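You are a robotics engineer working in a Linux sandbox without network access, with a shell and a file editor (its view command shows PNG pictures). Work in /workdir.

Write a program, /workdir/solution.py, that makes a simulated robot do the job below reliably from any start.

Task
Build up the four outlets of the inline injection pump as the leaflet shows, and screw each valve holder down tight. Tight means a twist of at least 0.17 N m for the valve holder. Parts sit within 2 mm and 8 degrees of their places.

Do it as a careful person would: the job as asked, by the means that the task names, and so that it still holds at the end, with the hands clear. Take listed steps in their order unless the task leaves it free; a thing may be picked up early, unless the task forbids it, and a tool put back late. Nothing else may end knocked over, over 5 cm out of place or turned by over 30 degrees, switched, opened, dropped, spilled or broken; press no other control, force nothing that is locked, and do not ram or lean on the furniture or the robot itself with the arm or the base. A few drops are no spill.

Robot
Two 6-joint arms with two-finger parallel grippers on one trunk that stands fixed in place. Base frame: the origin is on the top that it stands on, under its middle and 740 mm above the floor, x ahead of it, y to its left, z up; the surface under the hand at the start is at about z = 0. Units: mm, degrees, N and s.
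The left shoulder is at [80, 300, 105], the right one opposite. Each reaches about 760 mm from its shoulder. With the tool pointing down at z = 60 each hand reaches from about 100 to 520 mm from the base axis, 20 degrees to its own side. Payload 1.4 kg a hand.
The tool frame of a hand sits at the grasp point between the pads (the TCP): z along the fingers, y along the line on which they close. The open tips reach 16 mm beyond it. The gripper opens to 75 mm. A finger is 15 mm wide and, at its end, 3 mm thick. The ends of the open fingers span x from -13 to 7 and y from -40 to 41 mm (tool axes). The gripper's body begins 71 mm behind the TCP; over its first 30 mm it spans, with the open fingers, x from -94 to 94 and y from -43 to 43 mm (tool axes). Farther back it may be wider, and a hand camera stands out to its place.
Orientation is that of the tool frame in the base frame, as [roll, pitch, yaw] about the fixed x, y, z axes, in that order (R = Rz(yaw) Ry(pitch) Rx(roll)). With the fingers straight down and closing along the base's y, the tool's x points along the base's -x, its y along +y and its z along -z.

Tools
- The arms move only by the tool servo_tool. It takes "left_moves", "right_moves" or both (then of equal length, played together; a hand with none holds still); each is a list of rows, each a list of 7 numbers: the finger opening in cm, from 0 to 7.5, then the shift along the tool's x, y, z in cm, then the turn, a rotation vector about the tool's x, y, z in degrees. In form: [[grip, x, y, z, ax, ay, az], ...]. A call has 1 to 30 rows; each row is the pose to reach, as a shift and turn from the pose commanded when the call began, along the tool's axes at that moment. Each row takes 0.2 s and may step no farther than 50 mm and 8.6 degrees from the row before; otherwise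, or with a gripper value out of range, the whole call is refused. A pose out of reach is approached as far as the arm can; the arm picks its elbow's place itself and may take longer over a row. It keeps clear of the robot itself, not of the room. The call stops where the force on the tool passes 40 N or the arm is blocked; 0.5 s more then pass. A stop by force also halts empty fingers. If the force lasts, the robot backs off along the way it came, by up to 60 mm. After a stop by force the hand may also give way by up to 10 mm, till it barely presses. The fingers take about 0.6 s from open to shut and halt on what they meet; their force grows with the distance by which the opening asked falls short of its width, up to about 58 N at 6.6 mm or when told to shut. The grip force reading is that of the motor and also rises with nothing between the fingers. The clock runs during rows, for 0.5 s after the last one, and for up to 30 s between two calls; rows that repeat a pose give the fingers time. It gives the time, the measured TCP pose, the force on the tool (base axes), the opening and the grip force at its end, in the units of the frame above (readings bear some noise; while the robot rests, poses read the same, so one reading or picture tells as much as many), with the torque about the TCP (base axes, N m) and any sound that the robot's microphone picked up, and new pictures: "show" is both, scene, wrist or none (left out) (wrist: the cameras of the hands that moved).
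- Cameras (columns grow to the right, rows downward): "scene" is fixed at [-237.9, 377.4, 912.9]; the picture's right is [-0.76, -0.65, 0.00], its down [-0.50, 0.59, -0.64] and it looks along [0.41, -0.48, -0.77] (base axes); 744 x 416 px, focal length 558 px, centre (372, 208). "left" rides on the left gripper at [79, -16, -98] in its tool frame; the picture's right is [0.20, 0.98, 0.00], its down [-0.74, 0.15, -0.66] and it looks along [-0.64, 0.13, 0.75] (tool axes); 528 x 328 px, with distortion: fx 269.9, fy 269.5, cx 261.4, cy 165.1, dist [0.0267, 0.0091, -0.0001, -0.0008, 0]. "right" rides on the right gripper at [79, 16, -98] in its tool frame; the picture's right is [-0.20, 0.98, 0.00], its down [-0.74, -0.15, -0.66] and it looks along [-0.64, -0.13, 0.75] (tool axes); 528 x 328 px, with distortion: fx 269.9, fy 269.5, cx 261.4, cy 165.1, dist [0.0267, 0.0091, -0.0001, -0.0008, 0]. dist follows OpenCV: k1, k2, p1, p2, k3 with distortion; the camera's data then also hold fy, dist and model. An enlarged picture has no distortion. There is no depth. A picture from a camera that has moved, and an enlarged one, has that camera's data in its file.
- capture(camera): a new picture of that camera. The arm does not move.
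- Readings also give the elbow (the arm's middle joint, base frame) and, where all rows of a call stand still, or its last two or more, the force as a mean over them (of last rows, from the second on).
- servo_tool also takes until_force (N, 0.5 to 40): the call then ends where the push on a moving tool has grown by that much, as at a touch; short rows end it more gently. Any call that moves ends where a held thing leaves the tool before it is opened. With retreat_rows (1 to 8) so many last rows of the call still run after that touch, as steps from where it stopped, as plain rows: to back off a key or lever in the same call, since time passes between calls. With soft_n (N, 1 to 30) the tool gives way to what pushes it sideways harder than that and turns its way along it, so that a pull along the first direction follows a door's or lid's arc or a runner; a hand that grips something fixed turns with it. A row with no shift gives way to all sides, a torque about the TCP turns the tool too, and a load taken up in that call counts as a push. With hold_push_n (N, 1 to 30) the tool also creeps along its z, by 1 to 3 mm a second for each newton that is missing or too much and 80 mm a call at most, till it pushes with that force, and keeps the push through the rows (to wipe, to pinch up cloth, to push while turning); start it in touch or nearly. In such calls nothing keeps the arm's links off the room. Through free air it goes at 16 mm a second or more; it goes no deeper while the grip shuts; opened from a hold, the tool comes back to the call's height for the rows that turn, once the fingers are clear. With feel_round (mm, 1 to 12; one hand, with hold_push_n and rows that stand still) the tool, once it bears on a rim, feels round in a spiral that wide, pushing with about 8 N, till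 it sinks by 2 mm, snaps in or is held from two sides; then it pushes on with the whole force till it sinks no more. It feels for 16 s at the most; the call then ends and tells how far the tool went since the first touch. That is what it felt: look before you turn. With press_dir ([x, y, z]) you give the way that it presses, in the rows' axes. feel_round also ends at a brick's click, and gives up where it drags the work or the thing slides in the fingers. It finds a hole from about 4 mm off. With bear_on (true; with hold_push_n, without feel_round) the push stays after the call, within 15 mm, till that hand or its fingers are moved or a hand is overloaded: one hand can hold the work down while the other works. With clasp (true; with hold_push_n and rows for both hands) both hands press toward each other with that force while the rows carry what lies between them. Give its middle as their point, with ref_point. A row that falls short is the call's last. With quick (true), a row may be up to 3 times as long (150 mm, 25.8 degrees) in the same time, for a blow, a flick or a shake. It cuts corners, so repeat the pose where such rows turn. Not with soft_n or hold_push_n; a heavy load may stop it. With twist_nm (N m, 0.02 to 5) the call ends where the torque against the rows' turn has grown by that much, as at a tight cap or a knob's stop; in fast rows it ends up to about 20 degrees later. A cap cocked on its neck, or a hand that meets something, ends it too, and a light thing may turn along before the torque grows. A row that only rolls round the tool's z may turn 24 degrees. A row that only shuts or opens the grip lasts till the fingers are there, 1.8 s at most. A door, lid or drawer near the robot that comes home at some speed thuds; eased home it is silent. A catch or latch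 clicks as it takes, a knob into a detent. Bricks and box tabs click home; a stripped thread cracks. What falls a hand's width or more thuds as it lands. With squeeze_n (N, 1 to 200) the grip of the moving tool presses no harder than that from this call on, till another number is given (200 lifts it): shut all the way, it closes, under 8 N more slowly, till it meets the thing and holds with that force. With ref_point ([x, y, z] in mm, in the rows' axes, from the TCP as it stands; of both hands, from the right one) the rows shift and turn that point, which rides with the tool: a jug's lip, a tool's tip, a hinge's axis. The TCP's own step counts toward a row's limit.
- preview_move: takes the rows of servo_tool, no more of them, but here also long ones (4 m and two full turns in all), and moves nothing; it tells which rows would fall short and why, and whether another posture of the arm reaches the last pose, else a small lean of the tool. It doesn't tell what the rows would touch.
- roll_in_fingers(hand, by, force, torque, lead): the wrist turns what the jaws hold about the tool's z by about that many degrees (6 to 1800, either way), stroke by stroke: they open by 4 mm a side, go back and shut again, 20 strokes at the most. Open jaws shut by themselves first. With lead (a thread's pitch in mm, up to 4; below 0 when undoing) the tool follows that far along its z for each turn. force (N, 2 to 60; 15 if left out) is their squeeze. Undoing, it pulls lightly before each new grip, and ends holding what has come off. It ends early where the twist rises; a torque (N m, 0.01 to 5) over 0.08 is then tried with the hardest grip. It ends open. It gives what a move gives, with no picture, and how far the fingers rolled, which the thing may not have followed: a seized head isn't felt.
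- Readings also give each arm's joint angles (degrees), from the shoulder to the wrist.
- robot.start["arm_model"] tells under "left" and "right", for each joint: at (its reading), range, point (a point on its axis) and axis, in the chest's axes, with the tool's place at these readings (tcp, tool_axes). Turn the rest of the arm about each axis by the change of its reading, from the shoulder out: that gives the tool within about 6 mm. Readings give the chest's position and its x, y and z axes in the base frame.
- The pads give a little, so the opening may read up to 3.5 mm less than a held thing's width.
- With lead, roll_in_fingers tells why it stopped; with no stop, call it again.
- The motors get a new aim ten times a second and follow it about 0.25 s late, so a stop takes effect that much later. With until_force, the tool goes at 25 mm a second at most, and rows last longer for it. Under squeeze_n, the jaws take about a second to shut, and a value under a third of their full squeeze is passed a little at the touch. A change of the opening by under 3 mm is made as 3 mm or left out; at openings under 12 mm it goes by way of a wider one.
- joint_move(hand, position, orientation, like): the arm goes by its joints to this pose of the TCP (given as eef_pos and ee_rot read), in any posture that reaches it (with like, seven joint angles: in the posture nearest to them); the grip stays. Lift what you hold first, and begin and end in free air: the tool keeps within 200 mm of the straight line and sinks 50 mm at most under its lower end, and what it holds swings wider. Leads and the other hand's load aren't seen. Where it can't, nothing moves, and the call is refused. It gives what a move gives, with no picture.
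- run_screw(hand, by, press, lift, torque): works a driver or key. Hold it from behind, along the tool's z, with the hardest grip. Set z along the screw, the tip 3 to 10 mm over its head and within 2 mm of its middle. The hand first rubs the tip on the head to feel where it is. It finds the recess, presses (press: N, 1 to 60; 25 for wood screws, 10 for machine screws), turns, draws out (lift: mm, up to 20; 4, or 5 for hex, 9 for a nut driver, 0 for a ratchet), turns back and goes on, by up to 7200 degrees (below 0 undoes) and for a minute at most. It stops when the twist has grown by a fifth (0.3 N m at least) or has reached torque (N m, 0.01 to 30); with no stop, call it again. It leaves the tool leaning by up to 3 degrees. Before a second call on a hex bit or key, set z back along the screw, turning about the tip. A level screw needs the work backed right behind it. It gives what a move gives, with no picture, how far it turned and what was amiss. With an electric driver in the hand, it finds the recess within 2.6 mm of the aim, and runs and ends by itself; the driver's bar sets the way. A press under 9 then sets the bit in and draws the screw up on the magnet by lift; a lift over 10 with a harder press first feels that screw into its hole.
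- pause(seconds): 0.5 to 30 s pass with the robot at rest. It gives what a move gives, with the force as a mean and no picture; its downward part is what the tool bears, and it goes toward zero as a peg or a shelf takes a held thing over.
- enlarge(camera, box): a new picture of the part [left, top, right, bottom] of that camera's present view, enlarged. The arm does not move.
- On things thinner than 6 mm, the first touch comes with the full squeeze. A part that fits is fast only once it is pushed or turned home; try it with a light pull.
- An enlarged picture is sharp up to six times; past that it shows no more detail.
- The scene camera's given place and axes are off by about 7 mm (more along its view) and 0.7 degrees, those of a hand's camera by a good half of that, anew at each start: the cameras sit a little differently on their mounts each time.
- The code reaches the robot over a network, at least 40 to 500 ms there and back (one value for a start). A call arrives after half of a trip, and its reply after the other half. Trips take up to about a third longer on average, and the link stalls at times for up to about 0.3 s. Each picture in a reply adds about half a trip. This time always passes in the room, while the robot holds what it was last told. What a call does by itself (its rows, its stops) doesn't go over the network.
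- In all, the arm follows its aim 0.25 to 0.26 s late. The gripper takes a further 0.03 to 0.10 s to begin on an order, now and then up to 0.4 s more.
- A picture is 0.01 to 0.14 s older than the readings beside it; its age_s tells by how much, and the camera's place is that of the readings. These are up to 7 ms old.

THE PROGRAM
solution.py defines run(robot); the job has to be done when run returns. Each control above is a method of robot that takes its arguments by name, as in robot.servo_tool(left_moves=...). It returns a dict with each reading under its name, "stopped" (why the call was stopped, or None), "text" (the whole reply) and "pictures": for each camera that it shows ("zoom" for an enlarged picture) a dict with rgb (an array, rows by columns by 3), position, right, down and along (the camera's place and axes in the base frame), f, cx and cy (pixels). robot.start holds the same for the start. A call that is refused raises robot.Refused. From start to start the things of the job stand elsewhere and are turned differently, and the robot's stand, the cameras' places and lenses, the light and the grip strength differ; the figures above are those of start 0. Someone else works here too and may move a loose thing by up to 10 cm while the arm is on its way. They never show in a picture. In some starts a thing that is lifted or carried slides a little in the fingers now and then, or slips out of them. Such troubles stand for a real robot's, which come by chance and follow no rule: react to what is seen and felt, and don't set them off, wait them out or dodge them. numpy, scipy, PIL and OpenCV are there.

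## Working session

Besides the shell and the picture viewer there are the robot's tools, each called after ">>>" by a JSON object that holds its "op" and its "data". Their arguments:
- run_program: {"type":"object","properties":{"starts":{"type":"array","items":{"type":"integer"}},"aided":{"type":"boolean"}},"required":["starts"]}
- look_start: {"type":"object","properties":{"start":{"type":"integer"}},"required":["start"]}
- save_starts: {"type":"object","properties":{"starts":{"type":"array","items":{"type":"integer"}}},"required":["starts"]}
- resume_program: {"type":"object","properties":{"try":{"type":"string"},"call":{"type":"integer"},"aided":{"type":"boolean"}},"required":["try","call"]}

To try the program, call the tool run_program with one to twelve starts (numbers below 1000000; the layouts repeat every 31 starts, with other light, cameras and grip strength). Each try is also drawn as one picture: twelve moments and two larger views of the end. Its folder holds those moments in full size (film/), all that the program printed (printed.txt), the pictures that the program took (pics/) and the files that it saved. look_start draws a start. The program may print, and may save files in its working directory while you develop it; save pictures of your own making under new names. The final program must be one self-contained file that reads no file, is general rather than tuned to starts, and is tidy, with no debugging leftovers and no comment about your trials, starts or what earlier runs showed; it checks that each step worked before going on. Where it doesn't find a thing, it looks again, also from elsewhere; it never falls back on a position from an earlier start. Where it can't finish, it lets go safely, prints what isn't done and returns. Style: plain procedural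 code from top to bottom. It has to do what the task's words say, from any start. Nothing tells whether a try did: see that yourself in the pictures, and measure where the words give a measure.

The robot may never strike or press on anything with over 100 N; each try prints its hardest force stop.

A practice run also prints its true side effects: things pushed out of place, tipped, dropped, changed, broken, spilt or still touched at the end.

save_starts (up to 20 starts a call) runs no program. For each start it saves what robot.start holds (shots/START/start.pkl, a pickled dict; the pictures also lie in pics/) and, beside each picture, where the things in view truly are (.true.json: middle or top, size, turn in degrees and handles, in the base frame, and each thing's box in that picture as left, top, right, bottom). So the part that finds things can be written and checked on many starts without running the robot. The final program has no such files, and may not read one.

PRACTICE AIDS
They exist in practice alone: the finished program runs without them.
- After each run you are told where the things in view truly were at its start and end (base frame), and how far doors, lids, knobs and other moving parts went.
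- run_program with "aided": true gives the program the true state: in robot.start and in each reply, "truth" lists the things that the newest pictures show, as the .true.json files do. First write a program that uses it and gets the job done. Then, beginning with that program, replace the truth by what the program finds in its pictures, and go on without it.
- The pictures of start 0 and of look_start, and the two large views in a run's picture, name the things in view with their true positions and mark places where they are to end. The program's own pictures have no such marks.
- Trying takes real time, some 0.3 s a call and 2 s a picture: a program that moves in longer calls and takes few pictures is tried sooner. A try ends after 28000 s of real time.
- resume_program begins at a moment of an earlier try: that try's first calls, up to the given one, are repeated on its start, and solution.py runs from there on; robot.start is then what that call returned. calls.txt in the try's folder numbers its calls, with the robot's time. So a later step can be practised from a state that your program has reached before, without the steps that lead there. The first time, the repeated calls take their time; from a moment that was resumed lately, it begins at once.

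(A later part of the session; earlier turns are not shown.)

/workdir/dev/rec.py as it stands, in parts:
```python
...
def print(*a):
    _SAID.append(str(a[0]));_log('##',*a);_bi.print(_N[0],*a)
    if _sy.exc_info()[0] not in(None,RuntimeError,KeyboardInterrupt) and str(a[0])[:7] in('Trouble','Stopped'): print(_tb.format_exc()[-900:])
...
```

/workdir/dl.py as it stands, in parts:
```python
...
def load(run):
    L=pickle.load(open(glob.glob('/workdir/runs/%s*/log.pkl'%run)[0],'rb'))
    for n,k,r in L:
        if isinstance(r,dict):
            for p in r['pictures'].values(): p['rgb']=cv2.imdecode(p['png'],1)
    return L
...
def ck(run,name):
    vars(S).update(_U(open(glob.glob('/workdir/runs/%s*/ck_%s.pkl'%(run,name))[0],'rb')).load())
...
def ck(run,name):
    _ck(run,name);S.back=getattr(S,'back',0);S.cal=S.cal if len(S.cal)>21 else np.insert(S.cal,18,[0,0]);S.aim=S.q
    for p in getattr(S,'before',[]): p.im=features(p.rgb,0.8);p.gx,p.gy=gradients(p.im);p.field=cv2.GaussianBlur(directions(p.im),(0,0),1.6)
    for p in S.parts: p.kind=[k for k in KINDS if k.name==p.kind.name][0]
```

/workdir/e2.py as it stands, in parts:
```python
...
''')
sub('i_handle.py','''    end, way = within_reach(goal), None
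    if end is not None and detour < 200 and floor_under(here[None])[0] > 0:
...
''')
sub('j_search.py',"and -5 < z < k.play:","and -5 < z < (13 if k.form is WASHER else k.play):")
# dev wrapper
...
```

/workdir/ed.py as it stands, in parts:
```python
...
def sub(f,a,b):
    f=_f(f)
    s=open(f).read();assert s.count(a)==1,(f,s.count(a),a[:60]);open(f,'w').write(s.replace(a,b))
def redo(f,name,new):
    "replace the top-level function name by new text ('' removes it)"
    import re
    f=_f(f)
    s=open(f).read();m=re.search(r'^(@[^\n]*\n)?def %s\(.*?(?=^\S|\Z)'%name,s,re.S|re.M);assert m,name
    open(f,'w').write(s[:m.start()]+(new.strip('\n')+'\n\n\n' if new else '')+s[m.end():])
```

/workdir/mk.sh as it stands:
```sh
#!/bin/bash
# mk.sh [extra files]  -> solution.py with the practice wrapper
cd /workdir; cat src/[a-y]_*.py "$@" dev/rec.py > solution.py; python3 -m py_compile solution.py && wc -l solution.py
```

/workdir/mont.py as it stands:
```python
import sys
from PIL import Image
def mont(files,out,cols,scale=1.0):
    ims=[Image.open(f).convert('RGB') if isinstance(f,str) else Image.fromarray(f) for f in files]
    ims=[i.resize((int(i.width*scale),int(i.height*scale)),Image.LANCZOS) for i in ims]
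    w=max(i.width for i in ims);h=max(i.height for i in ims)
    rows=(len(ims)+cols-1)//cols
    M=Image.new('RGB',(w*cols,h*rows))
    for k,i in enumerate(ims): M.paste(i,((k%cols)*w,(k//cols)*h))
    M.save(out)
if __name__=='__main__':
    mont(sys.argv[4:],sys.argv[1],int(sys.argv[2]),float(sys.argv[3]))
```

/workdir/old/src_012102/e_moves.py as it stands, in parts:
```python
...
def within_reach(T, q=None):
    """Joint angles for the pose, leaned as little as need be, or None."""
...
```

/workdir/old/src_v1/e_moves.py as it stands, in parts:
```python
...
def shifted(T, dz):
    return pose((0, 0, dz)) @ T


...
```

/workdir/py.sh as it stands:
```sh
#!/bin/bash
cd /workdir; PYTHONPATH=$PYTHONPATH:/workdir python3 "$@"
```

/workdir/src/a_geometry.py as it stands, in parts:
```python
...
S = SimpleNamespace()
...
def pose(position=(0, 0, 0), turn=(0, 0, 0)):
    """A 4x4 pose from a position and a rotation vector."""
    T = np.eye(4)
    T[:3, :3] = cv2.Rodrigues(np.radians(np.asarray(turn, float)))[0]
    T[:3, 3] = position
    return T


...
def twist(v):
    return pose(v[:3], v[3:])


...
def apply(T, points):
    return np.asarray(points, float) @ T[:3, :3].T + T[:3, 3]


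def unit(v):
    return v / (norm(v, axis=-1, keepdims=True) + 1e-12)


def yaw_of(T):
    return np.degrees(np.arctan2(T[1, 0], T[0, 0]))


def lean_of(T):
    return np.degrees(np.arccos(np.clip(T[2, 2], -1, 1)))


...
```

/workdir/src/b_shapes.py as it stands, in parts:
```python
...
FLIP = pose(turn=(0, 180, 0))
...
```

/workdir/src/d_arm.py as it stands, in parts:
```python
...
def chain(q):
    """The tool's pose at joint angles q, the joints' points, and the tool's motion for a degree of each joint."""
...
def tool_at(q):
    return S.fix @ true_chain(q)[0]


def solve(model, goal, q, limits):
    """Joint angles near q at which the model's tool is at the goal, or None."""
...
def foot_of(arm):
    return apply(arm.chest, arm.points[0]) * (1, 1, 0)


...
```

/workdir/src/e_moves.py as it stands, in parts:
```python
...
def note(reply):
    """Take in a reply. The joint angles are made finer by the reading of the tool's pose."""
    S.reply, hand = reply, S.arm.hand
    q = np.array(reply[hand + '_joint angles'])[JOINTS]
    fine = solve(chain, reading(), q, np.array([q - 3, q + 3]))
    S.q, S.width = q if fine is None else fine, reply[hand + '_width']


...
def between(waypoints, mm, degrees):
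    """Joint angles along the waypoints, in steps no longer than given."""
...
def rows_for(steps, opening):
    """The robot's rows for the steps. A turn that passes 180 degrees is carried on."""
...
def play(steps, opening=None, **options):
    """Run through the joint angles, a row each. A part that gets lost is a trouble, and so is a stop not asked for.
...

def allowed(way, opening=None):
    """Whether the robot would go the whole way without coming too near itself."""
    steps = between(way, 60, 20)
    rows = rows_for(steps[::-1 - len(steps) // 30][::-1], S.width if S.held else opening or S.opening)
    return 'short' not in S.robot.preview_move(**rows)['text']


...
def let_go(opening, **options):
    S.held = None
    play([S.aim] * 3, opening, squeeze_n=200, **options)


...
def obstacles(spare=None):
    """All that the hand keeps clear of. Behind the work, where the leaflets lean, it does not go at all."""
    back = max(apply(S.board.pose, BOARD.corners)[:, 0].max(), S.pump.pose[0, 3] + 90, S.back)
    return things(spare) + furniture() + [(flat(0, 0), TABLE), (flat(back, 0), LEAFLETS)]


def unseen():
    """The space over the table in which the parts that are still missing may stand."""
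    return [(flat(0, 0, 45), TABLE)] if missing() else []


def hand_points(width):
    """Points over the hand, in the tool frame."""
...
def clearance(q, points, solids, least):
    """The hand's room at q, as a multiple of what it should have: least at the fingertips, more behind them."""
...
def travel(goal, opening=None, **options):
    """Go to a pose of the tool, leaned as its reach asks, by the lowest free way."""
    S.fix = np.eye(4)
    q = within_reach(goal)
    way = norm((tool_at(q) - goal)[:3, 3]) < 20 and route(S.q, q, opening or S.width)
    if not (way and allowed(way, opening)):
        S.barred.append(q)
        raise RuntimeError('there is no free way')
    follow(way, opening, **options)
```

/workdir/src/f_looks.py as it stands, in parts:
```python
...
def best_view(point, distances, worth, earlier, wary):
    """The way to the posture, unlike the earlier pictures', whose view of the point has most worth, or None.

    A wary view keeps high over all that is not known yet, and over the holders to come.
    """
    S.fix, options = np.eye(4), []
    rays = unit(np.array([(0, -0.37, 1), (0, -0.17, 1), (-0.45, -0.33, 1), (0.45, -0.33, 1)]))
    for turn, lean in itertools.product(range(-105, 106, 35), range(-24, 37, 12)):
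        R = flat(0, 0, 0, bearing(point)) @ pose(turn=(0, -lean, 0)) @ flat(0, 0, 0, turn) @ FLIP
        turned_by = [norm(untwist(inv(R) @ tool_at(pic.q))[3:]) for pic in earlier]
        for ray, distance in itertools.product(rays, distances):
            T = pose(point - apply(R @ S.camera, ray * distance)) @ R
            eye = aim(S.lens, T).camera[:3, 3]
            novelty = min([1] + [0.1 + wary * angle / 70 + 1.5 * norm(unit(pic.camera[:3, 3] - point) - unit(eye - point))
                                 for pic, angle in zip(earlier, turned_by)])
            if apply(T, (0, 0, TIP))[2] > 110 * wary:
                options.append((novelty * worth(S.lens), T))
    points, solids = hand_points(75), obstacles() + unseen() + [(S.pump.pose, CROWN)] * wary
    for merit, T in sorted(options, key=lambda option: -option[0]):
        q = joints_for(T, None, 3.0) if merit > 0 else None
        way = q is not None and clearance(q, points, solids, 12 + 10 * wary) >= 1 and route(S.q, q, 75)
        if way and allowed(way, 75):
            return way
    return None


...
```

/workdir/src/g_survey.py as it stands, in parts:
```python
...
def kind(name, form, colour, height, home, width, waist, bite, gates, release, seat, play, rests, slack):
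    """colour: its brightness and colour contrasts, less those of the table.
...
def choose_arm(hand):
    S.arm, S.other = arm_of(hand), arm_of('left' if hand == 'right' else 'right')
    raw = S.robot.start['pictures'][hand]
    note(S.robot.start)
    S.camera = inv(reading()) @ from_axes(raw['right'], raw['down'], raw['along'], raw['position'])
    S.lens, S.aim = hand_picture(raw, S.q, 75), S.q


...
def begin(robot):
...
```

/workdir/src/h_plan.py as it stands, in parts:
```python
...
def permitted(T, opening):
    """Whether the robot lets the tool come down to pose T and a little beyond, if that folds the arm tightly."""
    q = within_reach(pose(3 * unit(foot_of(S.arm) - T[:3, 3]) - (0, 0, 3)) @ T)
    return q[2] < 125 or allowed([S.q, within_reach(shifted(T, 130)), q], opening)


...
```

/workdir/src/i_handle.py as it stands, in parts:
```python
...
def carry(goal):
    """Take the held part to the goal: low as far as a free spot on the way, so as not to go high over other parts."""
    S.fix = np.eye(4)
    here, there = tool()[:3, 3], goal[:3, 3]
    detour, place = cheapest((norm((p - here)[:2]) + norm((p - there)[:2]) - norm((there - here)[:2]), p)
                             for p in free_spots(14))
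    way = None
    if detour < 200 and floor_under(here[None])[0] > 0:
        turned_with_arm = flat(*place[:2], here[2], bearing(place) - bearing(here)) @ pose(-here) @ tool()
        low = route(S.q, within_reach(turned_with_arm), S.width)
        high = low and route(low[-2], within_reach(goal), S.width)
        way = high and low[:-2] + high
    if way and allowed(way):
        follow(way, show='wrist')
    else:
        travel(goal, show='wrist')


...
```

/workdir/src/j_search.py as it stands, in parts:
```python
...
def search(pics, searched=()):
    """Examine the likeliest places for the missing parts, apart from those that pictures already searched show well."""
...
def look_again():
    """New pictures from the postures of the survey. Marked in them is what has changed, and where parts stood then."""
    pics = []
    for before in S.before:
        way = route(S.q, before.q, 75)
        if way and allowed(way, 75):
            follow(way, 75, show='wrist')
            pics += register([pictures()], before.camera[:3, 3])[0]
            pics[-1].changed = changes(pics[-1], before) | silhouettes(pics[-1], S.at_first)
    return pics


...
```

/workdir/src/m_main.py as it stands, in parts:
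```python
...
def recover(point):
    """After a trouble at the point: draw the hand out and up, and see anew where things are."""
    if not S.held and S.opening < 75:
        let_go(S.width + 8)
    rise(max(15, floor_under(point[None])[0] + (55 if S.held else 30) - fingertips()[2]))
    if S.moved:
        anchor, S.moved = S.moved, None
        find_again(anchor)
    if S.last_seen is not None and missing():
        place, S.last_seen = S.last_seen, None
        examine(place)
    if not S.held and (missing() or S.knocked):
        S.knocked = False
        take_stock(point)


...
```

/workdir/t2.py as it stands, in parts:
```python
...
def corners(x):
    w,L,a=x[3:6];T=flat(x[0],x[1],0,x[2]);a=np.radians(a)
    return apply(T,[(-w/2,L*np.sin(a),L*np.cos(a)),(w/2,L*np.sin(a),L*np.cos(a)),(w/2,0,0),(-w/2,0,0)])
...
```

```bash
cd /workdir && cat src/c_vision.py; cat dl.py; tail -25 runs/036_start14/detail.txt | cut -c1-200
```

```text
# ---------------------------------------------------------------- pictures

def features(rgb, blur):
    """Brightness and two colour contrasts, scaled so that their edges count about alike."""
    im = cv2.GaussianBlur(rgb.astype('f4'), (0, 0), blur)
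    log = np.log(im + 12)
    return np.dstack([np.sqrt(im.mean(2) + 10) / 5.5, 1.2 * (log[..., 0] - log[..., 2]),
                      2.5 * (log[..., 1] - log.mean(2))]).astype('f4')


def gradients(im):
    return cv2.Sobel(im, -1, 1, 0) / 8, cv2.Sobel(im, -1, 0, 1) / 8


def prepare(raw, camera=None):
    """A picture without distortion, with its gradients and its camera's pose."""
    rgb, f, centre = np.asarray(raw['rgb']), raw['f'], np.array([raw['cx'], raw['cy']]) - 0.5
    if 'dist' in raw:
        K = np.array([[f, 0, centre[0]], [0, raw['fy'], centre[1]], [0, 0, 1]])
        plain = np.array([[f, 0, centre[0]], [0, f, centre[1]], [0, 0, 1]])
        maps = cv2.initUndistortRectifyMap(K, np.array(raw['dist'], float), None, plain, rgb.shape[1::-1], cv2.CV_32FC1)
        rgb = cv2.remap(rgb, *maps, cv2.INTER_CUBIC, borderMode=cv2.BORDER_REPLICATE)
    if camera is None:
        camera = from_axes(raw['right'], raw['down'], raw['along'], raw['position'])
    im = features(rgb, 0.8)
    gx, gy = gradients(im)
    return SimpleNamespace(rgb=rgb, im=im, gx=gx, gy=gy, field=cv2.GaussianBlur(directions(im), (0, 0), 1.6),
                           f=f, centre=centre, camera=camera, cover=[], changed=1, doubt=2.6)


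def project(pic, points):
    p = apply(inv(pic.camera), points)
    return p[..., :2] / np.maximum(p[..., 2:], 1) * pic.f + pic.centre


def in_view(pic, points, margin=6):
    uv = project(pic, points)
    ahead = apply(inv(pic.camera), points)[..., 2] > 20
    return ahead & (uv > margin).all(-1) & (uv < np.array(pic.rgb.shape[1::-1]) - 1 - margin).all(-1)


def sample(im, uv):
    return cv2.remap(im, uv.astype('f4'), None, cv2.INTER_LINEAR)


def seen_edges(pic, things, others):
    """The things' edge points that the picture can show, with their pixels and their normals in the picture."""
    eye, points, ways = pic.camera[:3, 3], [], []
    for T, form in things:
        p, w = outline(form.edges, form.step, apply(inv(T), eye))
        points.append(apply(T, p))
        ways.append(w @ T[:3, :3].T)
    points, ways = np.vstack(points), np.vstack(ways)
    keep = in_view(pic, points)
    keep[keep] = ~hidden(points[keep], eye, things + others + pic.cover)
    return points[keep], ways[keep]


def normals_of(pic, points, ways):
    uv = project(pic, points)
    t = unit(project(pic, points + 0.1 * ways) - uv)
    return uv, np.c_[t[:, 1], -t[:, 0]]


def contrast(pic, uv, normals):
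    """The strength of edges across the normals at uv (points by places by 2)."""
    return norm(sample(pic.gx, uv) * normals[:, None, :1] + sample(pic.gy, uv) * normals[:, None, 1:], axis=2)


def nearest_edges(pic, uv, normals, reach):
    """How far along each normal the likeliest edge lies, and how clear it is."""
    steps = np.arange(-reach - 1, reach + 1.01, 0.5)
    places = uv[:, None] + normals[:, None] * steps[:, None]
    g = sum(contrast(pic, places + k * normals[:, None, ::-1] * (-1, 1), normals) for k in (-1.5, 0, 1.5)) / 3
    peaks = (g[:, 1:-1] >= g[:, :-2]) & (g[:, 1:-1] > g[:, 2:])
    merit = peaks * np.sqrt(g[:, 1:-1]) * np.exp(-0.5 * (steps[1:-1] / (0.7 * reach)) ** 2)
    i, j = np.arange(len(uv)), merit.argmax(1) + 1
    a, b, c = g[i, j - 1], g[i, j], g[i, j + 1]
    offset = steps[j] + np.clip(0.25 * (a - c) / np.minimum(a - 2 * b + c, -1e-9), -0.5, 0.5)
    return offset, (merit.max(1) > 0) * b * b / (b * b + 0.015 ** 2)


def support(pic, uv, normals):
    """From about 0 to 1 for each point: is there an edge that runs its way?"""
    across = contrast(pic, uv[:, None], normals)[:, 0] ** 2
    along = contrast(pic, uv[:, None], normals[:, ::-1] * (-1, 1))[:, 0] ** 2
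    return (across - along) / (across + along + 0.02 ** 2)


def fit(pics, things, others, pivot, sigma, reaches):
    """Move the things as one, about the pivot, till their edges lie on those in the pictures.

    sigma tells how far each of the six motions is to be expected; reaches are the search distances (mm), round by
    round. Gives the motion, what the pictures alone tell about it, and a score for the match.
    """
    prior, x = np.diag(1 / np.square(np.asarray(sigma, float))), np.zeros(6)
    motion, info, seen = np.eye(4), np.zeros((6, 6)), []
    for k, reach in enumerate(reaches):
        if k % 3 == 0:
            moved = [(motion @ T, form) for T, form in things]
            seen = [(pic, *seen_edges(pic, moved, others), inv(motion)) for pic in pics]
            seen = [entry for entry in seen if len(entry[1]) > 3]
        info, pull, frame = np.zeros((6, 6)), -prior @ x, motion @ pivot
        for pic, points, ways, back in seen:
            points = apply(motion @ back, points)
            uv, normals = normals_of(pic, points, ways)
            p = apply(inv(pic.camera), points)
            pixels = max(1.5, reach * pic.f / np.median(p[:, 2]))
            offset, weight = nearest_edges(pic, uv, normals, pixels)
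            weight = weight / (1 + (3 * offset / pixels) ** 2) / max(0.6, pixels / 3) ** 2
            g = np.c_[normals, -(normals * p[:, :2]).sum(1) / p[:, 2]] * pic.f / p[:, 2:] @ pic.camera[:3, :3].T
            J = np.c_[g @ frame[:3, :3], np.radians(np.cross(points - frame[:3, 3], g)) @ frame[:3, :3]]
            info += J.T @ (J * weight[:, None])
            pull += J.T @ (weight * offset)
        x += np.linalg.solve(info + prior, pull)
        motion = pivot @ twist(x) @ inv(pivot)
    marks = [support(pic, *normals_of(pic, apply(motion @ back, points), ways)) for pic, points, ways, back in seen]
    marks = np.concatenate(marks + [np.zeros(5)])
    return SimpleNamespace(motion=motion, x=x, info=info, score=marks.mean(), count=len(marks) - 5)


def grid(centre, half, cell, z):
    xs, ys = (centre[k] + np.arange(-round(half[k] / cell), round(half[k] / cell) + 1) * cell for k in (0, 1))
    return np.dstack(np.meshgrid(xs, ys) + (np.full((len(ys), len(xs)), z),))


def directions(im):
    """The direction of the edges in a picture, as a doubled angle."""
    gx, gy = gradients(im)
    field = np.dstack([(gx * gx - gy * gy).sum(2), 2 * (gx * gy).sum(2)])
    return field / ((gx * gx + gy * gy).sum(2, keepdims=True) + 0.03 ** 2)


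def align(pic, things, others, reach):
    """The turn about the camera, by up to reach degrees, that fits the things to the picture. Where the reach is wide,
    the camera's roll and its distance are in doubt as well."""
    points, ways = seen_edges(pic, things, others)
    if len(points) < 10:
        return np.eye(4)
    points, ways = (a[::1 + len(points) // 700] for a in (points, ways))
    x, y = normals_of(pic, points, ways)[1].T
    turns = Rotation.from_rotvec(grid((0, 0), (reach, reach), 160 / pic.f, 0).reshape(-1, 3), degrees=True).as_matrix()
    best = (-np.inf, None)
    for z, roll in itertools.product((-12, 0, 12), (-5, -2.5, 0, 2.5, 5)) if reach > 3 else [(0, 0)]:
        p = apply(flat(0, 0, z, roll) @ inv(pic.camera), points) @ turns.transpose(0, 2, 1)
        scores = (sample(pic.field, p[..., :2] / p[..., 2:] * pic.f + pic.centre) * np.c_[x * x - y * y, 2 * x * y]).sum((1, 2))
        turn = from_axes(*turns[scores.argmax()].T, (0, 0, 0))
        best = max(best, (scores.max(), turn @ flat(0, 0, z, roll)), key=lambda found: found[0])
    return pic.camera @ best[1] @ inv(pic.camera)


def edge_field(pics, places, cell):
    """The direction of edges over a level grid of places, as the pictures show it."""
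    total, count = 0, 0
    for pic in pics:
        pixels = cell * pic.f / norm(places.mean((0, 1)) - pic.camera[:3, 3])
        field = directions(sample(cv2.GaussianBlur(pic.im, (0, 0), max(0.3, 0.4 * pixels)), project(pic, places)))
        valid = cv2.erode(in_view(pic, places, 2).astype('u1'), None)[..., None]
        total = total + valid * field
        count = count + valid
    return cv2.GaussianBlur((total / np.maximum(count, 1)).astype('f4'), (0, 0), 0.6)


def match(field, points, ways, size):
    """How well edges through the points (in cells, within size) match the field, at each shift."""
    cells, (x, y) = np.round(points[:, :2]).astype(int).clip(-size, size) + size, unit(ways[:, :2]).T
    stamp = np.zeros((2 * size + 1, 2 * size + 1, 2), 'f4')
    np.add.at(stamp, (cells[:, 1], cells[:, 0]), np.c_[y * y - x * x, -2 * x * y])
    return cv2.matchTemplate(field, stamp, cv2.TM_CCORR)


def sweep(pics, form, centre, half, cell, yaws):
    """The upright pose within half of the centre at which the thing's marks match best."""
    points, ways = outline(form.marks, cell, np.zeros(3))
    size = int(norm(points[:, :2], axis=1).max() / cell) + 2
    layers = [(points[:, 2] == h, edge_field(pics, grid(centre, np.add(half, size * cell), cell, centre[2] + h), cell))
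              for h in np.unique(points[:, 2])]
    scores = np.array([sum(match(field, apply(turn, points[k]) / cell, apply(turn, ways[k]), size) for k, field in layers)
                       for turn in (flat(0, 0, 0, yaw) for yaw in yaws)])
    n, i, j = np.unravel_index(scores.argmax(), scores.shape)
    return flat(*(centre[:2] + (np.array([j, i]) - (np.array(scores.shape[:0:-1]) - 1) / 2) * cell), centre[2], yaws[n])


def colours(pic, points):
    """The picture's brightness and colour contrasts at the points."""
    return sample(pic.im, project(pic, points)[None])[0] if len(points) else np.zeros((0, 3))


def changes(pic, before):
    """Where the picture differs from an earlier one from the same posture, apart from the exposure and soft shadows."""
    grey = [cv2.cvtColor(p.rgb, cv2.COLOR_RGB2GRAY) for p in (pic, before)]
    flow = cv2.DISOpticalFlow_create(cv2.DISOPTICAL_FLOW_PRESET_MEDIUM).calc(*grey, None)
    pixels = np.dstack(np.meshgrid(*map(np.arange, grey[0].shape[::-1]))) + cv2.GaussianBlur(flow, (0, 0), 6)
    now, then = pic.im, sample(before.im, pixels.clip(0, np.array(grey[0].shape[::-1]) - 1))
    then[..., 0] *= np.median(now[..., 0] / then[..., 0])
    then += (cv2.medianBlur((128.5 + 100 * (now - then)).clip(0, 255).astype('u1'), 91) - np.float32(128)) / 100
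    beyond = [np.maximum(a - cv2.dilate(b, None), cv2.erode(b, None) - a) for a, b in ((now, then), (then, now))]
    changed = (norm(np.maximum(*beyond).clip(0), axis=2) > 0.11).astype('u1')
    return cv2.morphologyEx(cv2.medianBlur(changed, 3), cv2.MORPH_CLOSE, None)


import pickle,glob,time,sys
exec(''.join(open(f).read() for f in sorted(glob.glob('/workdir/src/[a-y]_*.py'))))
from mont import mont
np.set_printoptions(linewidth=200,suppress=True)
def load(run):
    L=pickle.load(open(glob.glob('/workdir/runs/%s*/log.pkl'%run)[0],'rb'))
    for n,k,r in L:
        if isinstance(r,dict):
            for p in r['pictures'].values(): p['rgb']=cv2.imdecode(p['png'],1)
    return L
def draw(pic,things,others=[],s=2,im=None,col=(255,0,255)):
    if im is None: im=cv2.resize(pic.rgb,None,fx=s,fy=s,interpolation=cv2.INTER_CUBIC)
    p,w=seen_edges(pic,things,others)
    for u in (project(pic,p)+.5)*s-.5: cv2.circle(im,(int(u[0]*16),int(u[1]*16)),12,col,-1,cv2.LINE_AA,4)
    return im
def sheet(L,calls,out='/tmp/m1.png',cols=3,scale=1):
    ims=[]
    for c in calls:
        for p in L[c][2]['pictures'].values():
            im=p['rgb'].copy();cv2.putText(im,str(c),(4,14),0,.5,(255,0,255),2);ims.append(im)
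    mont(ims,out,cols,scale)
def track(L,show=None):
    begin(SimpleNamespace(start=L[0][2]));C=reading();out=[]
    for i,(n,k,r) in enumerate(L):
        if n!='servo_tool' or isinstance(r,str) or 'right_moves' not in k: continue
        q0=S.q;note(r);rows=np.array(k['right_moves']);path=[C@twist(x[1:]*(10,10,10,1,1,1)) for x in rows];C=path[-1]
        if r['stopped']: C=reading()
        qs=[];q=q0
        for P in path:
            z=solve(chain,P,q,S.arm.limits+[[-20],[20]]);q=q if z is None else z;qs.append(q)
        out.append((i,q0,np.array(qs),S.q))
        if show and i in show: print(i,len(rows),r['clock'],reading()[:3,3],'e',(reading()[:3,3]-C[:3,3]).round(1),'dq',(S.q-qs[-1]).round(2),'last',(qs[-1]-qs[max(-len(qs),-6)]).round(2),r['right_force'],r['right_width'],r['right_grip_force'],(r['stopped'] or '')[:40])
    return out
class _U(pickle.Unpickler):
    def persistent_load(s,n): return None if n=='robot' else KINDS[int(n[1])] if n[0]=='K' else globals()[n]
def ck(run,name):
    vars(S).update(_U(open(glob.glob('/workdir/runs/%s*/ck_%s.pkl'%(run,name))[0],'rb')).load())
def pics_at(L,c):
    "hand pictures of call c (a move with show) and of the enlargements that follow"
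    k=c
    while 'right_eef_pos' not in L[k][2]: k-=1
    note(L[k][2]);out=[]
    for j in range(c,len(L)):
        if j>c and L[j][0] not in('enlarge','capture'): break
        for n,p in L[j][2]['pictures'].items():
            if n=='right' or n=='zoom' and L[j][1]['camera']=='right': out.append(hand_picture(p,S.q,S.width))
    return out
_ck=ck
def ck(run,name):
    _ck(run,name);S.back=getattr(S,'back',0);S.cal=S.cal if len(S.cal)>21 else np.insert(S.cal,18,[0,0]);S.aim=S.q
    for p in getattr(S,'before',[]): p.im=features(p.rgb,0.8);p.gx,p.gy=gradients(p.im);p.field=cv2.GaussianBlur(directions(p.im),(0,0),1.6)
    for p in S.parts: p.kind=[k for k in KINDS if k.name==p.kind.name][0]
  43 ck
  43   examine [ 180. -460.   26.]
  50     identify valve holder (179.5 -460.5 -0.5 lean 0 head 50) 0.76 cpu 3.2
  50 examined [ 180. -460.   26.] ('valve holder', '(179.5 -460.5 -0.5 lean 0 head 50)', None)
  50 ck
  50   examine [ 155. -550.   26.]
  58     identify valve holder (158.4 -550.8 -0.1 lean 0 head 34) 0.76 cpu 3.3
  58 examined [ 155. -550.   26.] ('valve holder', '(158.4 -550.8 -0.1 lean 0 head 34)', None)
  58 ck
  58   examine [ 170. -650.   26.]
  66     identify valve holder (171.1 -651.5 0.4 lean 0 head 36) 0.78 cpu 3.1
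  66 examined [ 170. -650.   26.] ('valve holder', '(171.1 -651.5 0.4 lean 0 head 36)', None)
  66 ck
  66   examine [ 125. -490.   26.]
  74     identify valve holder (128.8 -490.4 0.3 lean 0 head 37) 0.74 cpu 3.1
  74 examined [ 125. -490.   26.] ('valve holder', '(128.8 -490.4 0.3 lean 0 head 37)', None)
  74   searched 15 cpu 20.4 missing []
  74 survey [ 0.  -0.1 -0.6  3.2  0.6  3.  -0.   0.1  0.2  0.7  0.9  0.  -0.9 -0.   0.2  0.4  0.1  0.1 15.2 -0.5 -1.1  0.  -0.4] (273.7 -539.6 125.6 lean 0 head -90) (227.2 -287.6 0.2 lean 0 head -98)
 101 PLAN copper washer bore 1 (156.2 -308.0 20.2 lean 0 head -98) ('tilt', -12, 'yaw', 40, 22) cpu 10.4
 102 ## Stopped: there is no free way.
 104 ## Not done: outlet 1 lacks its pump barrel, delivery valve, copper washer, valve spring, valve holder.
 104 ## Not done: outlet 2 lacks its pump barrel, delivery valve, copper washer, valve spring, valve holder.
 104 ## Not done: outlet 3 lacks its pump barrel, delivery valve, copper washer, valve spring, valve holder.
 104 ## Not done: outlet 4 lacks its pump barrel, delivery valve, copper washer, valve spring, valve holder.
 104 ## clock 255.2 pics 38 real s 218 cpu 61
```

```bash
cd /workdir && cat ed.py; ls runs/036_start14/ | head -20; cat > t40.py <<'E'
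from dl import *
import dl
L=load('036_start14')
for c in range(96,105):
    n,k,r=L[c]
    print(c,n,{a:(len(b) if isinstance(b,list) else b) for a,b in k.items()},r['text'][:300].replace('\n',' | ') if n=='preview_move' else '')
E
./py.sh t40.py
```

```text
def _f(f): return f if '/' in f else '/workdir/src/'+f+('' if f.endswith('.py') else '.py')
def sub(f,a,b):
    f=_f(f)
    s=open(f).read();assert s.count(a)==1,(f,s.count(a),a[:60]);open(f,'w').write(s.replace(a,b))
def redo(f,name,new):
    "replace the top-level function name by new text ('' removes it)"
    import re
    f=_f(f)
    s=open(f).read();m=re.search(r'^(@[^\n]*\n)?def %s\(.*?(?=^\S|\Z)'%name,s,re.S|re.M);assert m,name
    open(f,'w').write(s[:m.start()]+(new.strip('\n')+'\n\n\n' if new else '')+s[m.end():])
calls.txt
ck_e43.pkl
ck_e50.pkl
ck_e58.pkl
ck_e66.pkl
detail.txt
film
film.png
log.pkl
pics
printed.txt
solution.py
96 preview_move {'right_moves': 9} right hand would fall short: row 9 (row 9: the arm would meet the robot's body; short by 29.0 mm and 10.0 degrees; no clear posture reaches the last pose from here; it does with the tool turned by [-4.0, 13.0, 7.0] degrees about the base axes)
97 preview_move {'right_moves': 9} right hand would fall short: row 8, 9 (row 8: the arm would meet the robot's body; short by 30.0 mm and 10.0 degrees; no clear posture reaches the last pose from here)
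98 preview_move {'right_moves': 9} right hand would fall short: row 9 (row 9: the arm would meet the robot's body; short by 47.0 mm and 19.0 degrees; no clear posture reaches the last pose from here)
99 preview_move {'right_moves': 9} right hand would fall short: row 9 (row 9: the arm would meet the robot's body; short by 12.0 mm and 4.0 degrees; no clear posture reaches the last pose from here; it does with the tool turned by [-4.0, 12.0, 8.0] degrees about the base axes)
100 preview_move {'right_moves': 9} right hand would fall short: row 9 (row 9: the arm would meet the robot's body; short by 12.0 mm and 4.0 degrees; no clear posture reaches the last pose from here; it does with the tool turned by [-4.0, 12.0, 8.0] degrees about the base axes)
101 preview_move {'right_moves': 9} right hand would fall short: row 9 (row 9: the arm would meet the robot's body; short by 46.0 mm and 19.0 degrees; no clear posture reaches the last pose from here)
102 preview_move {'right_moves': 9} right hand would fall short: row 7, 8, 9 (row 7: the arm would meet the robot's body; short by 5.0 mm and 2.0 degrees; no clear posture reaches the last pose from here; it does with the tool turned by [-17.0, 24.0, 5.0] degrees about the base axes)
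103 preview_move {'right_moves': 10} every row is in reach
104 servo_tool {'right_moves': 18} 
```

```bash
cd /workdir && cat > t41.py <<'E'
from dl import *
import dl
L=load('036_start14')
begin(SimpleNamespace(start=L[0][2]))
ck('036_start14','e66')
k=74
while 'right_eef_pos' not in L[k][2]: k-=1
note(L[k][2]);S.aim=S.q
print(S.q.round(1))
C=chain(S.aim)[0]
for c in range(75,104):
    n,k,r=L[c]
    if n!='preview_move': continue
    rows=np.array(k['right_moves']);q=S.q;out=[]
    for x in rows:
        P=C@twist(x[1:]*(10,10,10,1,1,1));z=solve(chain,P,q,S.arm.limits+[[-20],[20]]);q=q if z is None else z;out.append(q)
    P=chain(out[-1])[0]
    print(c,rows[0][0],out[-1].round(0),P[:3,3].round(0),'lean',round(lean_of(P@FLIP)),'yaw',round(yaw_of(P)),r['text'][:110])
    if c==102:
        for q in out: print('     ',q.round(0),chain(q)[0][:3,3].round(0))
print(S.arm.limits)
E
./py.sh t41.py
```

```text
[ -64.9  -12.5  105.7   71.    91.1 -101.9]
75 3.0 [-17. -34. 149.  62.  89.  18.] [ 153. -313.   33.] lean 4 yaw 145 right hand would fall short: row 8 (row 8: the arm would meet the robot's body; short by 9.0 mm and 1.0 degree
76 3.0 [-21. -35. 149.  62.  89.  24.] [ 153. -314.   33.] lean 4 yaw 135 right hand would fall short: row 8 (row 8: the arm would meet the robot's body; short by 15.0 mm and 2.0 degre
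77 3.0 [-17. -34. 149.  62.  89.  18.] [ 154. -313.   34.] lean 4 yaw 145 right hand would fall short: row 8 (row 8: the arm would meet the robot's body; short by 7.0 mm and 1.0 degree
78 3.0 [-21. -35. 149.  62.  89.  24.] [ 153. -314.   34.] lean 4 yaw 135 right hand would fall short: row 8 (row 8: the arm would meet the robot's body; short by 15.0 mm and 2.0 degre
79 3.0 [-15. -39. 150.  62.  91.  20.] [ 154. -312.   35.] lean 8 yaw 145 right hand would fall short: row 8 (row 8: the arm would meet the robot's body; short by 4.0 mm and 0.0 degree
80 3.0 [-23. -30. 148.  62.  88.  22.] [ 152. -314.   33.] lean 2 yaw 135 every row is in reach
81 3.0 [-29. -27. 148.  63.  86.  25.] [ 151. -315.   31.] lean 6 yaw 125 right hand would fall short: row 8 (row 8: the arm would meet the robot's body; short by 29.0 mm and 6.0 degre
82 3.0 [-29. -27. 148.  63.  86.  25.] [ 151. -315.   32.] lean 6 yaw 125 right hand would fall short: row 8 (row 8: the arm would meet the robot's body; short by 29.0 mm and 6.0 degre
83 3.0 [-25. -26. 147.  63.  86.  20.] [ 152. -315.   32.] lean 5 yaw 135 every row is in reach
84 3.0 [-32. -23. 147.  63.  84.  23.] [ 150. -315.   30.] lean 9 yaw 125 every row is in reach
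85 3.0 [-34. -18. 146.  63.  83.  21.] [ 150. -316.   29.] lean 13 yaw 125 every row is in reach
86 3.0 [-47. -17. 147.  64.  79.  27.] [ 148. -319.   29.] lean 17 yaw 106 right hand would fall short: row 8, 9 (row 8: the arm would meet the robot's body; short by 23.0 mm and 6.0 de
87 3.0 [-47. -17. 147.  64.  79.  27.] [ 148. -319.   29.] lean 17 yaw 106 right hand would fall short: row 8, 9 (row 8: the arm would meet the robot's body; short by 22.0 mm and 5.0 de
88 3.0 [-47. -17. 147.  64.  79.  27.] [ 148. -319.   30.] lean 17 yaw 106 right hand would fall short: row 8, 9 (row 8: the arm would meet the robot's body; short by 21.0 mm and 5.0 de
89 3.0 [-49. -11. 146.  64.  78.  24.] [ 147. -320.   27.] lean 22 yaw 106 right hand would fall short: row 9 (row 9: the arm would meet the robot's body; short by 47.0 mm and 14.0 degr
90 3.0 [-49. -11. 146.  64.  78.  24.] [ 147. -320.   28.] lean 22 yaw 106 right hand would fall short: row 9 (row 9: the arm would meet the robot's body; short by 46.0 mm and 14.0 degr
91 3.0 [-49. -11. 146.  65.  78.  23.] [ 147. -320.   29.] lean 22 yaw 106 right hand would fall short: row 9 (row 9: the arm would meet the robot's body; short by 46.0 mm and 14.0 degr
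92 3.0 [-51.  -5. 144.  65.  76.  21.] [ 146. -320.   26.] lean 27 yaw 106 right hand would fall short: row 9 (row 9: the arm would meet the robot's body; short by 31.0 mm and 11.0 degr
93 3.0 [-58.  -8. 147.  65.  75.  24.] [ 144. -321.   27.] lean 28 yaw 96 right hand would fall short: row 8, 9 (row 8: the arm would meet the robot's body; short by 32.0 mm and 10.0 d
94 3.0 [-51.  -5. 144.  65.  76.  21.] [ 146. -321.   27.] lean 27 yaw 106 right hand would fall short: row 9 (row 9: the arm would meet the robot's body; short by 30.0 mm and 10.0 degr
95 3.0 [-58.  -8. 146.  65.  75.  24.] [ 144. -321.   27.] lean 28 yaw 96 right hand would fall short: row 8, 9 (row 8: the arm would meet the robot's body; short by 31.0 mm and 10.0 d
96 3.0 [-51.  -5. 144.  65.  76.  21.] [ 146. -321.   28.] lean 27 yaw 106 right hand would fall short: row 9 (row 9: the arm would meet the robot's body; short by 29.0 mm and 10.0 degr
97 3.0 [-58.  -8. 146.  65.  75.  24.] [ 144. -322.   28.] lean 28 yaw 96 right hand would fall short: row 8, 9 (row 8: the arm would meet the robot's body; short by 30.0 mm and 10.0 d
98 3.0 [-60.  -0. 145.  65.  74.  20.] [ 143. -322.   26.] lean 34 yaw 96 right hand would fall short: row 9 (row 9: the arm would meet the robot's body; short by 47.0 mm and 19.0 degr
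99 3.0 [-53.   2. 142.  66.  75.  18.] [ 145. -321.   26.] lean 34 yaw 106 right hand would fall short: row 9 (row 9: the arm would meet the robot's body; short by 12.0 mm and 4.0 degre
100 3.0 [-53.   2. 142.  66.  75.  18.] [ 145. -322.   26.] lean 34 yaw 106 right hand would fall short: row 9 (row 9: the arm would meet the robot's body; short by 12.0 mm and 4.0 degre
101 3.0 [-61.  -0. 145.  65.  74.  20.] [ 143. -322.   26.] lean 34 yaw 96 right hand would fall short: row 9 (row 9: the arm would meet the robot's body; short by 46.0 mm and 19.0 degr
102 3.0 [-31. -25. 136.  77.  84.  24.] [ 154. -315.   85.] lean 9 yaw 125 right hand would fall short: row 7, 8, 9 (row 7: the arm would meet the robot's body; short by 5.0 mm and 2.0 
      [ -65.  -13.  106.   71.   91. -102.] [ 140. -578.  182.]
      [ -65.  -13.  106.   71.   91. -102.] [ 140. -578.  182.]
      [-58. -17. 110.  74.  90. -77.] [ 150. -523.  167.]
      [-51. -21. 114.  76.  88. -52.] [ 157. -466.  154.]
      [-44. -25. 119.  79.  87. -27.] [ 159. -411.  144.]
      [-37. -29. 123.  82.  85.  -2.] [ 158. -359.  136.]
      [-30. -33. 127.  85.  84.  23.] [ 154. -315.  129.]
      [-30. -33. 127.  85.  84.  23.] [ 154. -315.  129.]
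      [-31. -25. 136.  77.  84.  24.] [ 154. -315.   85.]
103 7.5 [ -0. -13.  94.  85.  89.  -3.] [ 269. -301.  216.] lean 14 yaw -177 every row is in reach
[[-148.  -88.    2.  -88.    2. -118.]
 [ 173.  118.  175.   88.  178.  118.]]
```

```bash
cd /workdir && cat > /tmp/x.py <<'E'


_LIMIT=1500
_TROUBLES=20
import re
def survey():
    for hand in ('right',):
      choose_arm(hand)
      for j3,j5 in ((90,60),(110,70),(130,80),(150,60)):
        for j1 in range(-140,171,20):
            a=np.array([j1,0,j3-20,j5,90,0.]);b=np.array([j1,0,j3,j5,90,0.])
            steps=list(np.linspace(np.array([0,0,j3-20,j5,90,0.]),a,6))
            j2=np.arange(-10,-80,-3)
            steps+=[np.array([j1,x,j3,j5,90,0.]) for x in j2]
            t=S.robot.preview_move(**rows_for(steps,30))['text']
            m=re.search(r'\(row (\d+): ([^;]*)',t)
            print(j3,j1,m and (int(m[1])-7>=0 and j2[int(m[1])-7],m[2]))
def build(): pass
def withdraw(): pass
E
./mk.sh /tmp/x.py
```

```text
2159 solution.py
```

>>> {"op": "run_program", "data": {"starts": [14]}}

```text
start 14: the program ran to its end; ended at 8 s after 64 calls; force stops 0; side effects: none; picture: runs/037_start14/film.png
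truly, at the start (base frame, mm): pump barrel middle [171.0, -203.0, 36.0], turned -98.0 degrees; delivery valve middle [164.0, -258.0, 23.0], turned -98.0 degrees; copper washer middle [157.0, -310.0, 21.0], turned -98.0 degrees; valve spring middle [150.0, -359.0, 22.0], turned -98.0 degrees; pump barrel middle [216.0, -208.0, 36.0], turned -98.0 degrees; delivery valve middle [208.0, -264.0, 23.0], turned -98.0 degrees; copper washer middle [201.0, -316.0, 21.0], turned -98.0 degrees; valve spring middle [195.0, -365.0, 22.0], turned -98.0 degrees; pump barrel middle [260.0, -214.0, 36.0], turned -98.0 degrees; delivery valve middle [253.0, -270.0, 23.0], turned -98.0 degrees; copper washer middle [246.0, -321.0, 21.0], turned -98.0 degrees; valve spring middle [239.0, -371.0, 22.0], turned -98.0 degrees; pump barrel middle [305.0, -220.0, 36.0], turned -98.0 degrees; delivery valve middle [297.0, -276.0, 23.0], turned -98.0 degrees; valve holder middle [129.0, -492.0, 24.0], turned -113.0 degrees; valve holder middle [180.0, -461.0, 24.0], turned -100.0 degrees
truly, at the end (base frame, mm): pump barrel middle [171.0, -203.0, 36.0], turned -98.0 degrees; delivery valve middle [164.0, -258.0, 23.0], turned -98.0 degrees; copper washer middle [157.0, -310.0, 21.0], turned -98.0 degrees; valve spring middle [150.0, -359.0, 22.0], turned -98.0 degrees; pump barrel middle [216.0, -208.0, 36.0], turned -98.0 degrees; delivery valve middle [208.0, -264.0, 23.0], turned -98.0 degrees; copper washer middle [201.0, -316.0, 21.0], turned -98.0 degrees; valve spring middle [195.0, -365.0, 22.0], turned -98.0 degrees; pump barrel middle [260.0, -214.0, 36.0], turned -98.0 degrees; delivery valve middle [253.0, -270.0, 23.0], turned -98.0 degrees; copper washer middle [246.0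, -321.0, 21.0], turned -98.0 degrees; valve spring middle [239.0, -371.0, 22.0], turned -98.0 degrees; pump barrel middle [305.0, -220.0, 36.0], turned -98.0 degrees; delivery valve middle [297.0, -276.0, 23.0], turned -98.0 degrees; valve holder middle [129.0, -492.0, 24.0], turned -113.0 degrees; valve holder middle [180.0, -461.0, 24.0], turned -100.0 degrees
")
46 130 120 (False, "the arm would meet the robot's body")
47 130 140 (False, "the arm would meet the robot's body")
48 130 160 (False, "the arm would meet the robot's body")
49 150 -140 (np.int64(-10), "the arm would meet the robot's body")
50 150 -120 (np.int64(-10), "the arm would meet the robot's body")
51 150 -100 (np.int64(-10), "the arm would meet the robot's body")
52 150 -80 (np.int64(-10), "the arm would meet the robot's body")
53 150 -60 (np.int64(-10), "the arm would meet the robot's body")
54 150 -40 (np.int64(-10), "the arm would meet the robot's body")
55 150 -20 (np.int64(-10), "the arm would meet the robot's body")
56 150 0 (np.int64(-10), "the arm would meet the robot's body")
57 150 20 (np.int64(-10), "the arm would meet the robot's body")
58 150 40 (np.int64(-10), "the arm would meet the robot's body")
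59 150 60 (np.int64(-10), "the arm would meet the robot's body")
60 150 80 (np.int64(-10), "the arm would meet the robot's body")
61 150 100 (False, "the arm would meet the robot's body")
62 150 120 (False, "the arm would meet the robot's body")
63 150 140 (False, "the arm would meet the robot's body")
64 150 160 (False, "the arm would meet the robot's body")
64 Stopped: 'NoneType' object is not subscriptable.
64 Traceback (most recent call last):
  File "solution.py", line 2032, in run
    step()
    ~~~~^^
  File "solution.py", line 2097, in g
    if after: after(r,_tm.process_time()-t,*a,**k)
              ~~~~~^^^^^^^^^^^^^^^^^^^^^^^^^^^^^^^
  File "solution.py", line 2104, in <lambda>
    _trace('survey',None,lambda r,t:_log('survey',S.cal.round(1),_ps(S.pump.pose),_ps(S.board.pose),'cpu %.0f'%t))
                                                                 ~~~^^^^^^^^^^^^^
  File "solution.py", line 2088, in _ps
    def _ps(T): return '(%.1f %.1f %.1f lean %.0f head %.0f)'%(*T[:3,3],lean_of(T),np.degrees(np.arctan2(T[1,2],T[0,2])) if lean_of(T)>2 else yaw_of(T))
                                                                ~^^^^^^
TypeError: 'NoneType' object is not subscriptable

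64 Not done: outlet 1 lacks its pump barrel, delivery valve, copper washer, valve spring, valve holder.
64 Not done: outlet 2 lacks its pump barrel, delivery valve, copper washer, valve spring, valve holder.
64 Not done: outlet 3 lacks its pump barrel, delivery valve, copper washer, valve spring, valve holder.
64 Not done: outlet 4 lacks its pump barrel, delivery valve, copper washer, valve spring, valve holder.
64 clock 0.0 pics 3 real s 16 cpu 1
```

```bash
cd /workdir && head -48 runs/037_start14/printed.txt | sed "s/np.int64//; s/the arm would meet the robot's //" | paste - - - - | cut -c1-200
```

```text
1 90 -140 None	2 90 -120 None	3 90 -100 None	4 90 -80 ((-67), "body")
5 90 -60 ((-67), "body")	6 90 -40 None	7 90 -20 None	8 90 0 None
9 90 20 None	10 90 40 None	11 90 60 None	12 90 80 None
13 90 100 ((-10), "body")	14 90 120 (False, "body")	15 90 140 (False, "body")	16 90 160 (False, "body")
17 110 -140 None	18 110 -120 None	19 110 -100 None	20 110 -80 ((-76), "body")
21 110 -60 ((-73), "body")	22 110 -40 None	23 110 -20 None	24 110 0 None
25 110 20 None	26 110 40 None	27 110 60 None	28 110 80 None
29 110 100 (False, "body")	30 110 120 (False, "body")	31 110 140 (False, "body")	32 110 160 (False, "body")
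33 130 -140 ((-79), "body")	34 130 -120 ((-76), "body")	35 130 -100 ((-79), "body")	36 130 -80 None
37 130 -60 None	38 130 -40 ((-64), "body")	39 130 -20 ((-64), "body")	40 130 0 ((-61), "body")
41 130 20 ((-16), "body")	42 130 40 ((-16), "body")	43 130 60 ((-64), "body")	44 130 80 None
45 130 100 (False, "body")	46 130 120 (False, "body")	47 130 140 (False, "body")	48 130 160 (False, "body")
```

```bash
cd /workdir && cp -r src old/src_037 && grep -n "route(\|allowed(" src/*.py && cat > /tmp/e.py <<'E'
from ed import *
redo('e_moves','route','''
def raised(q, height, out):
    """Joint angles with the tool lifted from q to a height, and on the slant as far out from the arm's foot as given."""
    T = tool_at(q)
    away, up = (T[:3, 3] - foot_of(S.arm)) * (1, 1, 0), height - T[2, 3]
    return within_reach(pose(unit(away) * np.clip(out - norm(away), 0, up) + (0, 0, up)) @ T, q) if up > 0 else q


def free_ways(start, goal, width):
    """Ways between two postures that go up, across and down, if need be swung out from the mast. The lowest roomy ones
    come first, and then the tight ones."""
    points, solids, tight = hand_points(width), obstacles(), [(-0.25, None)]
    if S.held:
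        points = np.vstack([points, apply(inv(S.hold), S.held.kind.form.corners[::3])])
    ends = [tool_at(q)[:3, 3] for q in (start, goal)]
    near_foot = min(norm((end - foot_of(S.arm))[:2]) for end in ends) < 140
    tops_at = functools.cache(lambda height, out: [raised(q, height, out) for q in (start, goal)])
    heights = (0, 45, 60, 80, 100, 130, 160, 185, 205, 225, 245, 265)
    for swung, height, out in itertools.product((180, 60, 30), heights, (0, 170)[:1 + near_foot]):
        tops = tops_at(height, out)
        if swung < 180 and max(abs(q[0]) for q in tops) < swung or height and tops[0] is start and tops[1] is goal:
            continue
        across = [tops[0], *(np.r_[np.clip(q[0], -swung, swung), q[1:]] for q in tops), tops[1]]
        upright = [q for q in between([start, tops[0]], 14, 8) + between([tops[1], goal], 14, 8)
                   if norm(ends - tool_at(q)[:3, 3], axis=1).min() > 12]
        least = 1
        for room in itertools.chain((clearance(q, points, solids + unseen(), 9) for q in between(across, 14, 8)),
                                    (2 * clearance(q, points, solids, 1.5) for q in upright)):
            least = min(least, room)
            if least < min(1, 0.05 - tight[-1][0]):
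                break
        else:
            if least == 1:
                yield [start, *across, goal]
            else:
                tight.append((-least, [start, *across, goal]))
    yield from (way for _, way in tight[:0:-1])


def route(goal, width, begun=()):
    """The first free way to a posture that the robot allows, or None. It may go on from a way already begun."""
    *lead, start = begun or [S.q]
    ways = (lead + way for way in free_ways(start, goal, width))
    return next((way for way in itertools.islice(ways, 5) if allowed(way, width)), None)
''')
sub('e_moves','tight = hand_points(width), obstacles(), [(-0.25, None)]','tight, enough = hand_points(width), obstacles(), [], 0.3')
sub('e_moves','if least < min(1, 0.05 - tight[-1][0]):','if least < enough:')
sub('e_moves','''            else:
                tight.append((-least, [start, *across, goal]))
    yield from (way for _, way in tight[:0:-1])''','''            else:
                tight, enough = [[start, *across, goal]] + tight, min(1, least + 0.05)
    yield from tight''')
sub('e_moves','''    way = norm((tool_at(q) - goal)[:3, 3]) < 20 and route(S.q, q, opening or S.width)
    if not (way and allowed(way, opening)):''','''    way = norm((tool_at(q) - goal)[:3, 3]) < 20 and route(q, opening or S.width)
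    if not way:''')
sub('e_moves','''def allowed(way, opening=None):''','''def allowed(way, opening):''')
sub('e_moves','''    rows = rows_for(steps[::-1 - len(steps) // 30][::-1], S.width if S.held else opening or S.opening)''','''    rows = rows_for(steps[::-1 - len(steps) // 30][::-1], min(75, S.width if S.held else opening))''')
sub('f_looks',''' >= 1 and route(S.q, q, 75)
        if way and allowed(way, 75):''',''' >= 1 and route(q, 75)
        if way:''')
sub('j_search','''        way = route(S.q, before.q, 75)
        if way and allowed(way, 75):''','''        way = route(before.q, 75)
        if way:''')
sub('i_handle','''        low = route(S.q, within_reach(turned_with_arm), S.width)
        high = low and route(low[-2], within_reach(goal), S.width)
        way = high and low[:-2] + high
    if way and allowed(way):''','''        low = route(within_reach(turned_with_arm), S.width)
        way = low and route(within_reach(goal), S.width, low[:-1])
    if way:''')
sub('h_plan','''    return q[2] < 125 or allowed([S.q, within_reach(shifted(T, 130)), q], opening)''','''    return q[2] < 125 or allowed([S.q, raised(q, 150, 170), raised(q, 90, 0), q], opening)''')
sub('e_moves','''    play([S.aim] * 3, opening, squeeze_n=200, **options)''','''    play([S.aim] * 3, min(opening, 75), squeeze_n=200, **options)''')
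sub('m_main','''    if not S.held and S.opening < 75:
        let_go(S.width + 8)''','''    if not S.held and S.opening < S.width - 2:
        let_go(S.width + 8)''')
E
python3 /tmp/e.py; sed -n '/^def raised/,/^def follow/p' src/e_moves.py
```

```text
src/e_moves.py:71:def allowed(way, opening=None):
src/e_moves.py:181:def route(start, goal, width):
src/e_moves.py:225:    way = norm((tool_at(q) - goal)[:3, 3]) < 20 and route(S.q, q, opening or S.width)
src/e_moves.py:226:    if not (way and allowed(way, opening)):
src/f_looks.py:134:        way = q is not None and clearance(q, points, solids, 12 + 10 * wary) >= 1 and route(S.q, q, 75)
src/f_looks.py:135:        if way and allowed(way, 75):
src/h_plan.py:66:    return q[2] < 125 or allowed([S.q, within_reach(shifted(T, 130)), q], opening)
src/i_handle.py:66:        low = route(S.q, within_reach(turned_with_arm), S.width)
src/i_handle.py:67:        high = low and route(low[-2], within_reach(goal), S.width)
src/i_handle.py:69:    if way and allowed(way):
src/j_search.py:219:        way = route(S.q, before.q, 75)
src/j_search.py:220:        if way and allowed(way, 75):
def raised(q, height, out):
    """Joint angles with the tool lifted from q to a height, and on the slant as far out from the arm's foot as given."""
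    T = tool_at(q)
    away, up = (T[:3, 3] - foot_of(S.arm)) * (1, 1, 0), height - T[2, 3]
    return within_reach(pose(unit(away) * np.clip(out - norm(away), 0, up) + (0, 0, up)) @ T, q) if up > 0 else q


def free_ways(start, goal, width):
    """Ways between two postures that go up, across and down, if need be swung out from the mast. The lowest roomy ones
    come first, and then the tight ones."""
    points, solids, tight, enough = hand_points(width), obstacles(), [], 0.3
    if S.held:
        points = np.vstack([points, apply(inv(S.hold), S.held.kind.form.corners[::3])])
    ends = [tool_at(q)[:3, 3] for q in (start, goal)]
    near_foot = min(norm((end - foot_of(S.arm))[:2]) for end in ends) < 140
    tops_at = functools.cache(lambda height, out: [raised(q, height, out) for q in (start, goal)])
    heights = (0, 45, 60, 80, 100, 130, 160, 185, 205, 225, 245, 265)
    for swung, height, out in itertools.product((180, 60, 30), heights, (0, 170)[:1 + near_foot]):
        tops = tops_at(height, out)
        if swung < 180 and max(abs(q[0]) for q in tops) < swung or height and tops[0] is start and tops[1] is goal:
            continue
        across = [tops[0], *(np.r_[np.clip(q[0], -swung, swung), q[1:]] for q in tops), tops[1]]
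        upright = [q for q in between([start, tops[0]], 14, 8) + between([tops[1], goal], 14, 8)
                   if norm(ends - tool_at(q)[:3, 3], axis=1).min() > 12]
        least = 1
        for room in itertools.chain((clearance(q, points, solids + unseen(), 9) for q in between(across, 14, 8)),
                                    (2 * clearance(q, points, solids, 1.5) for q in upright)):
            least = min(least, room)
            if least < enough:
                break
        else:
            if least == 1:
                yield [start, *across, goal]
            else:
                tight, enough = [[start, *across, goal]] + tight, min(1, least + 0.05)
    yield from tight


def route(goal, width, begun=()):
    """The first free way to a posture that the robot allows, or None. It may go on from a way already begun."""
    *lead, start = begun or [S.q]
    ways = (lead + way for way in free_ways(start, goal, width))
    return next((way for way in itertools.islice(ways, 5) if allowed(way, width)), None)


def follow(way, opening=None, **options):
```

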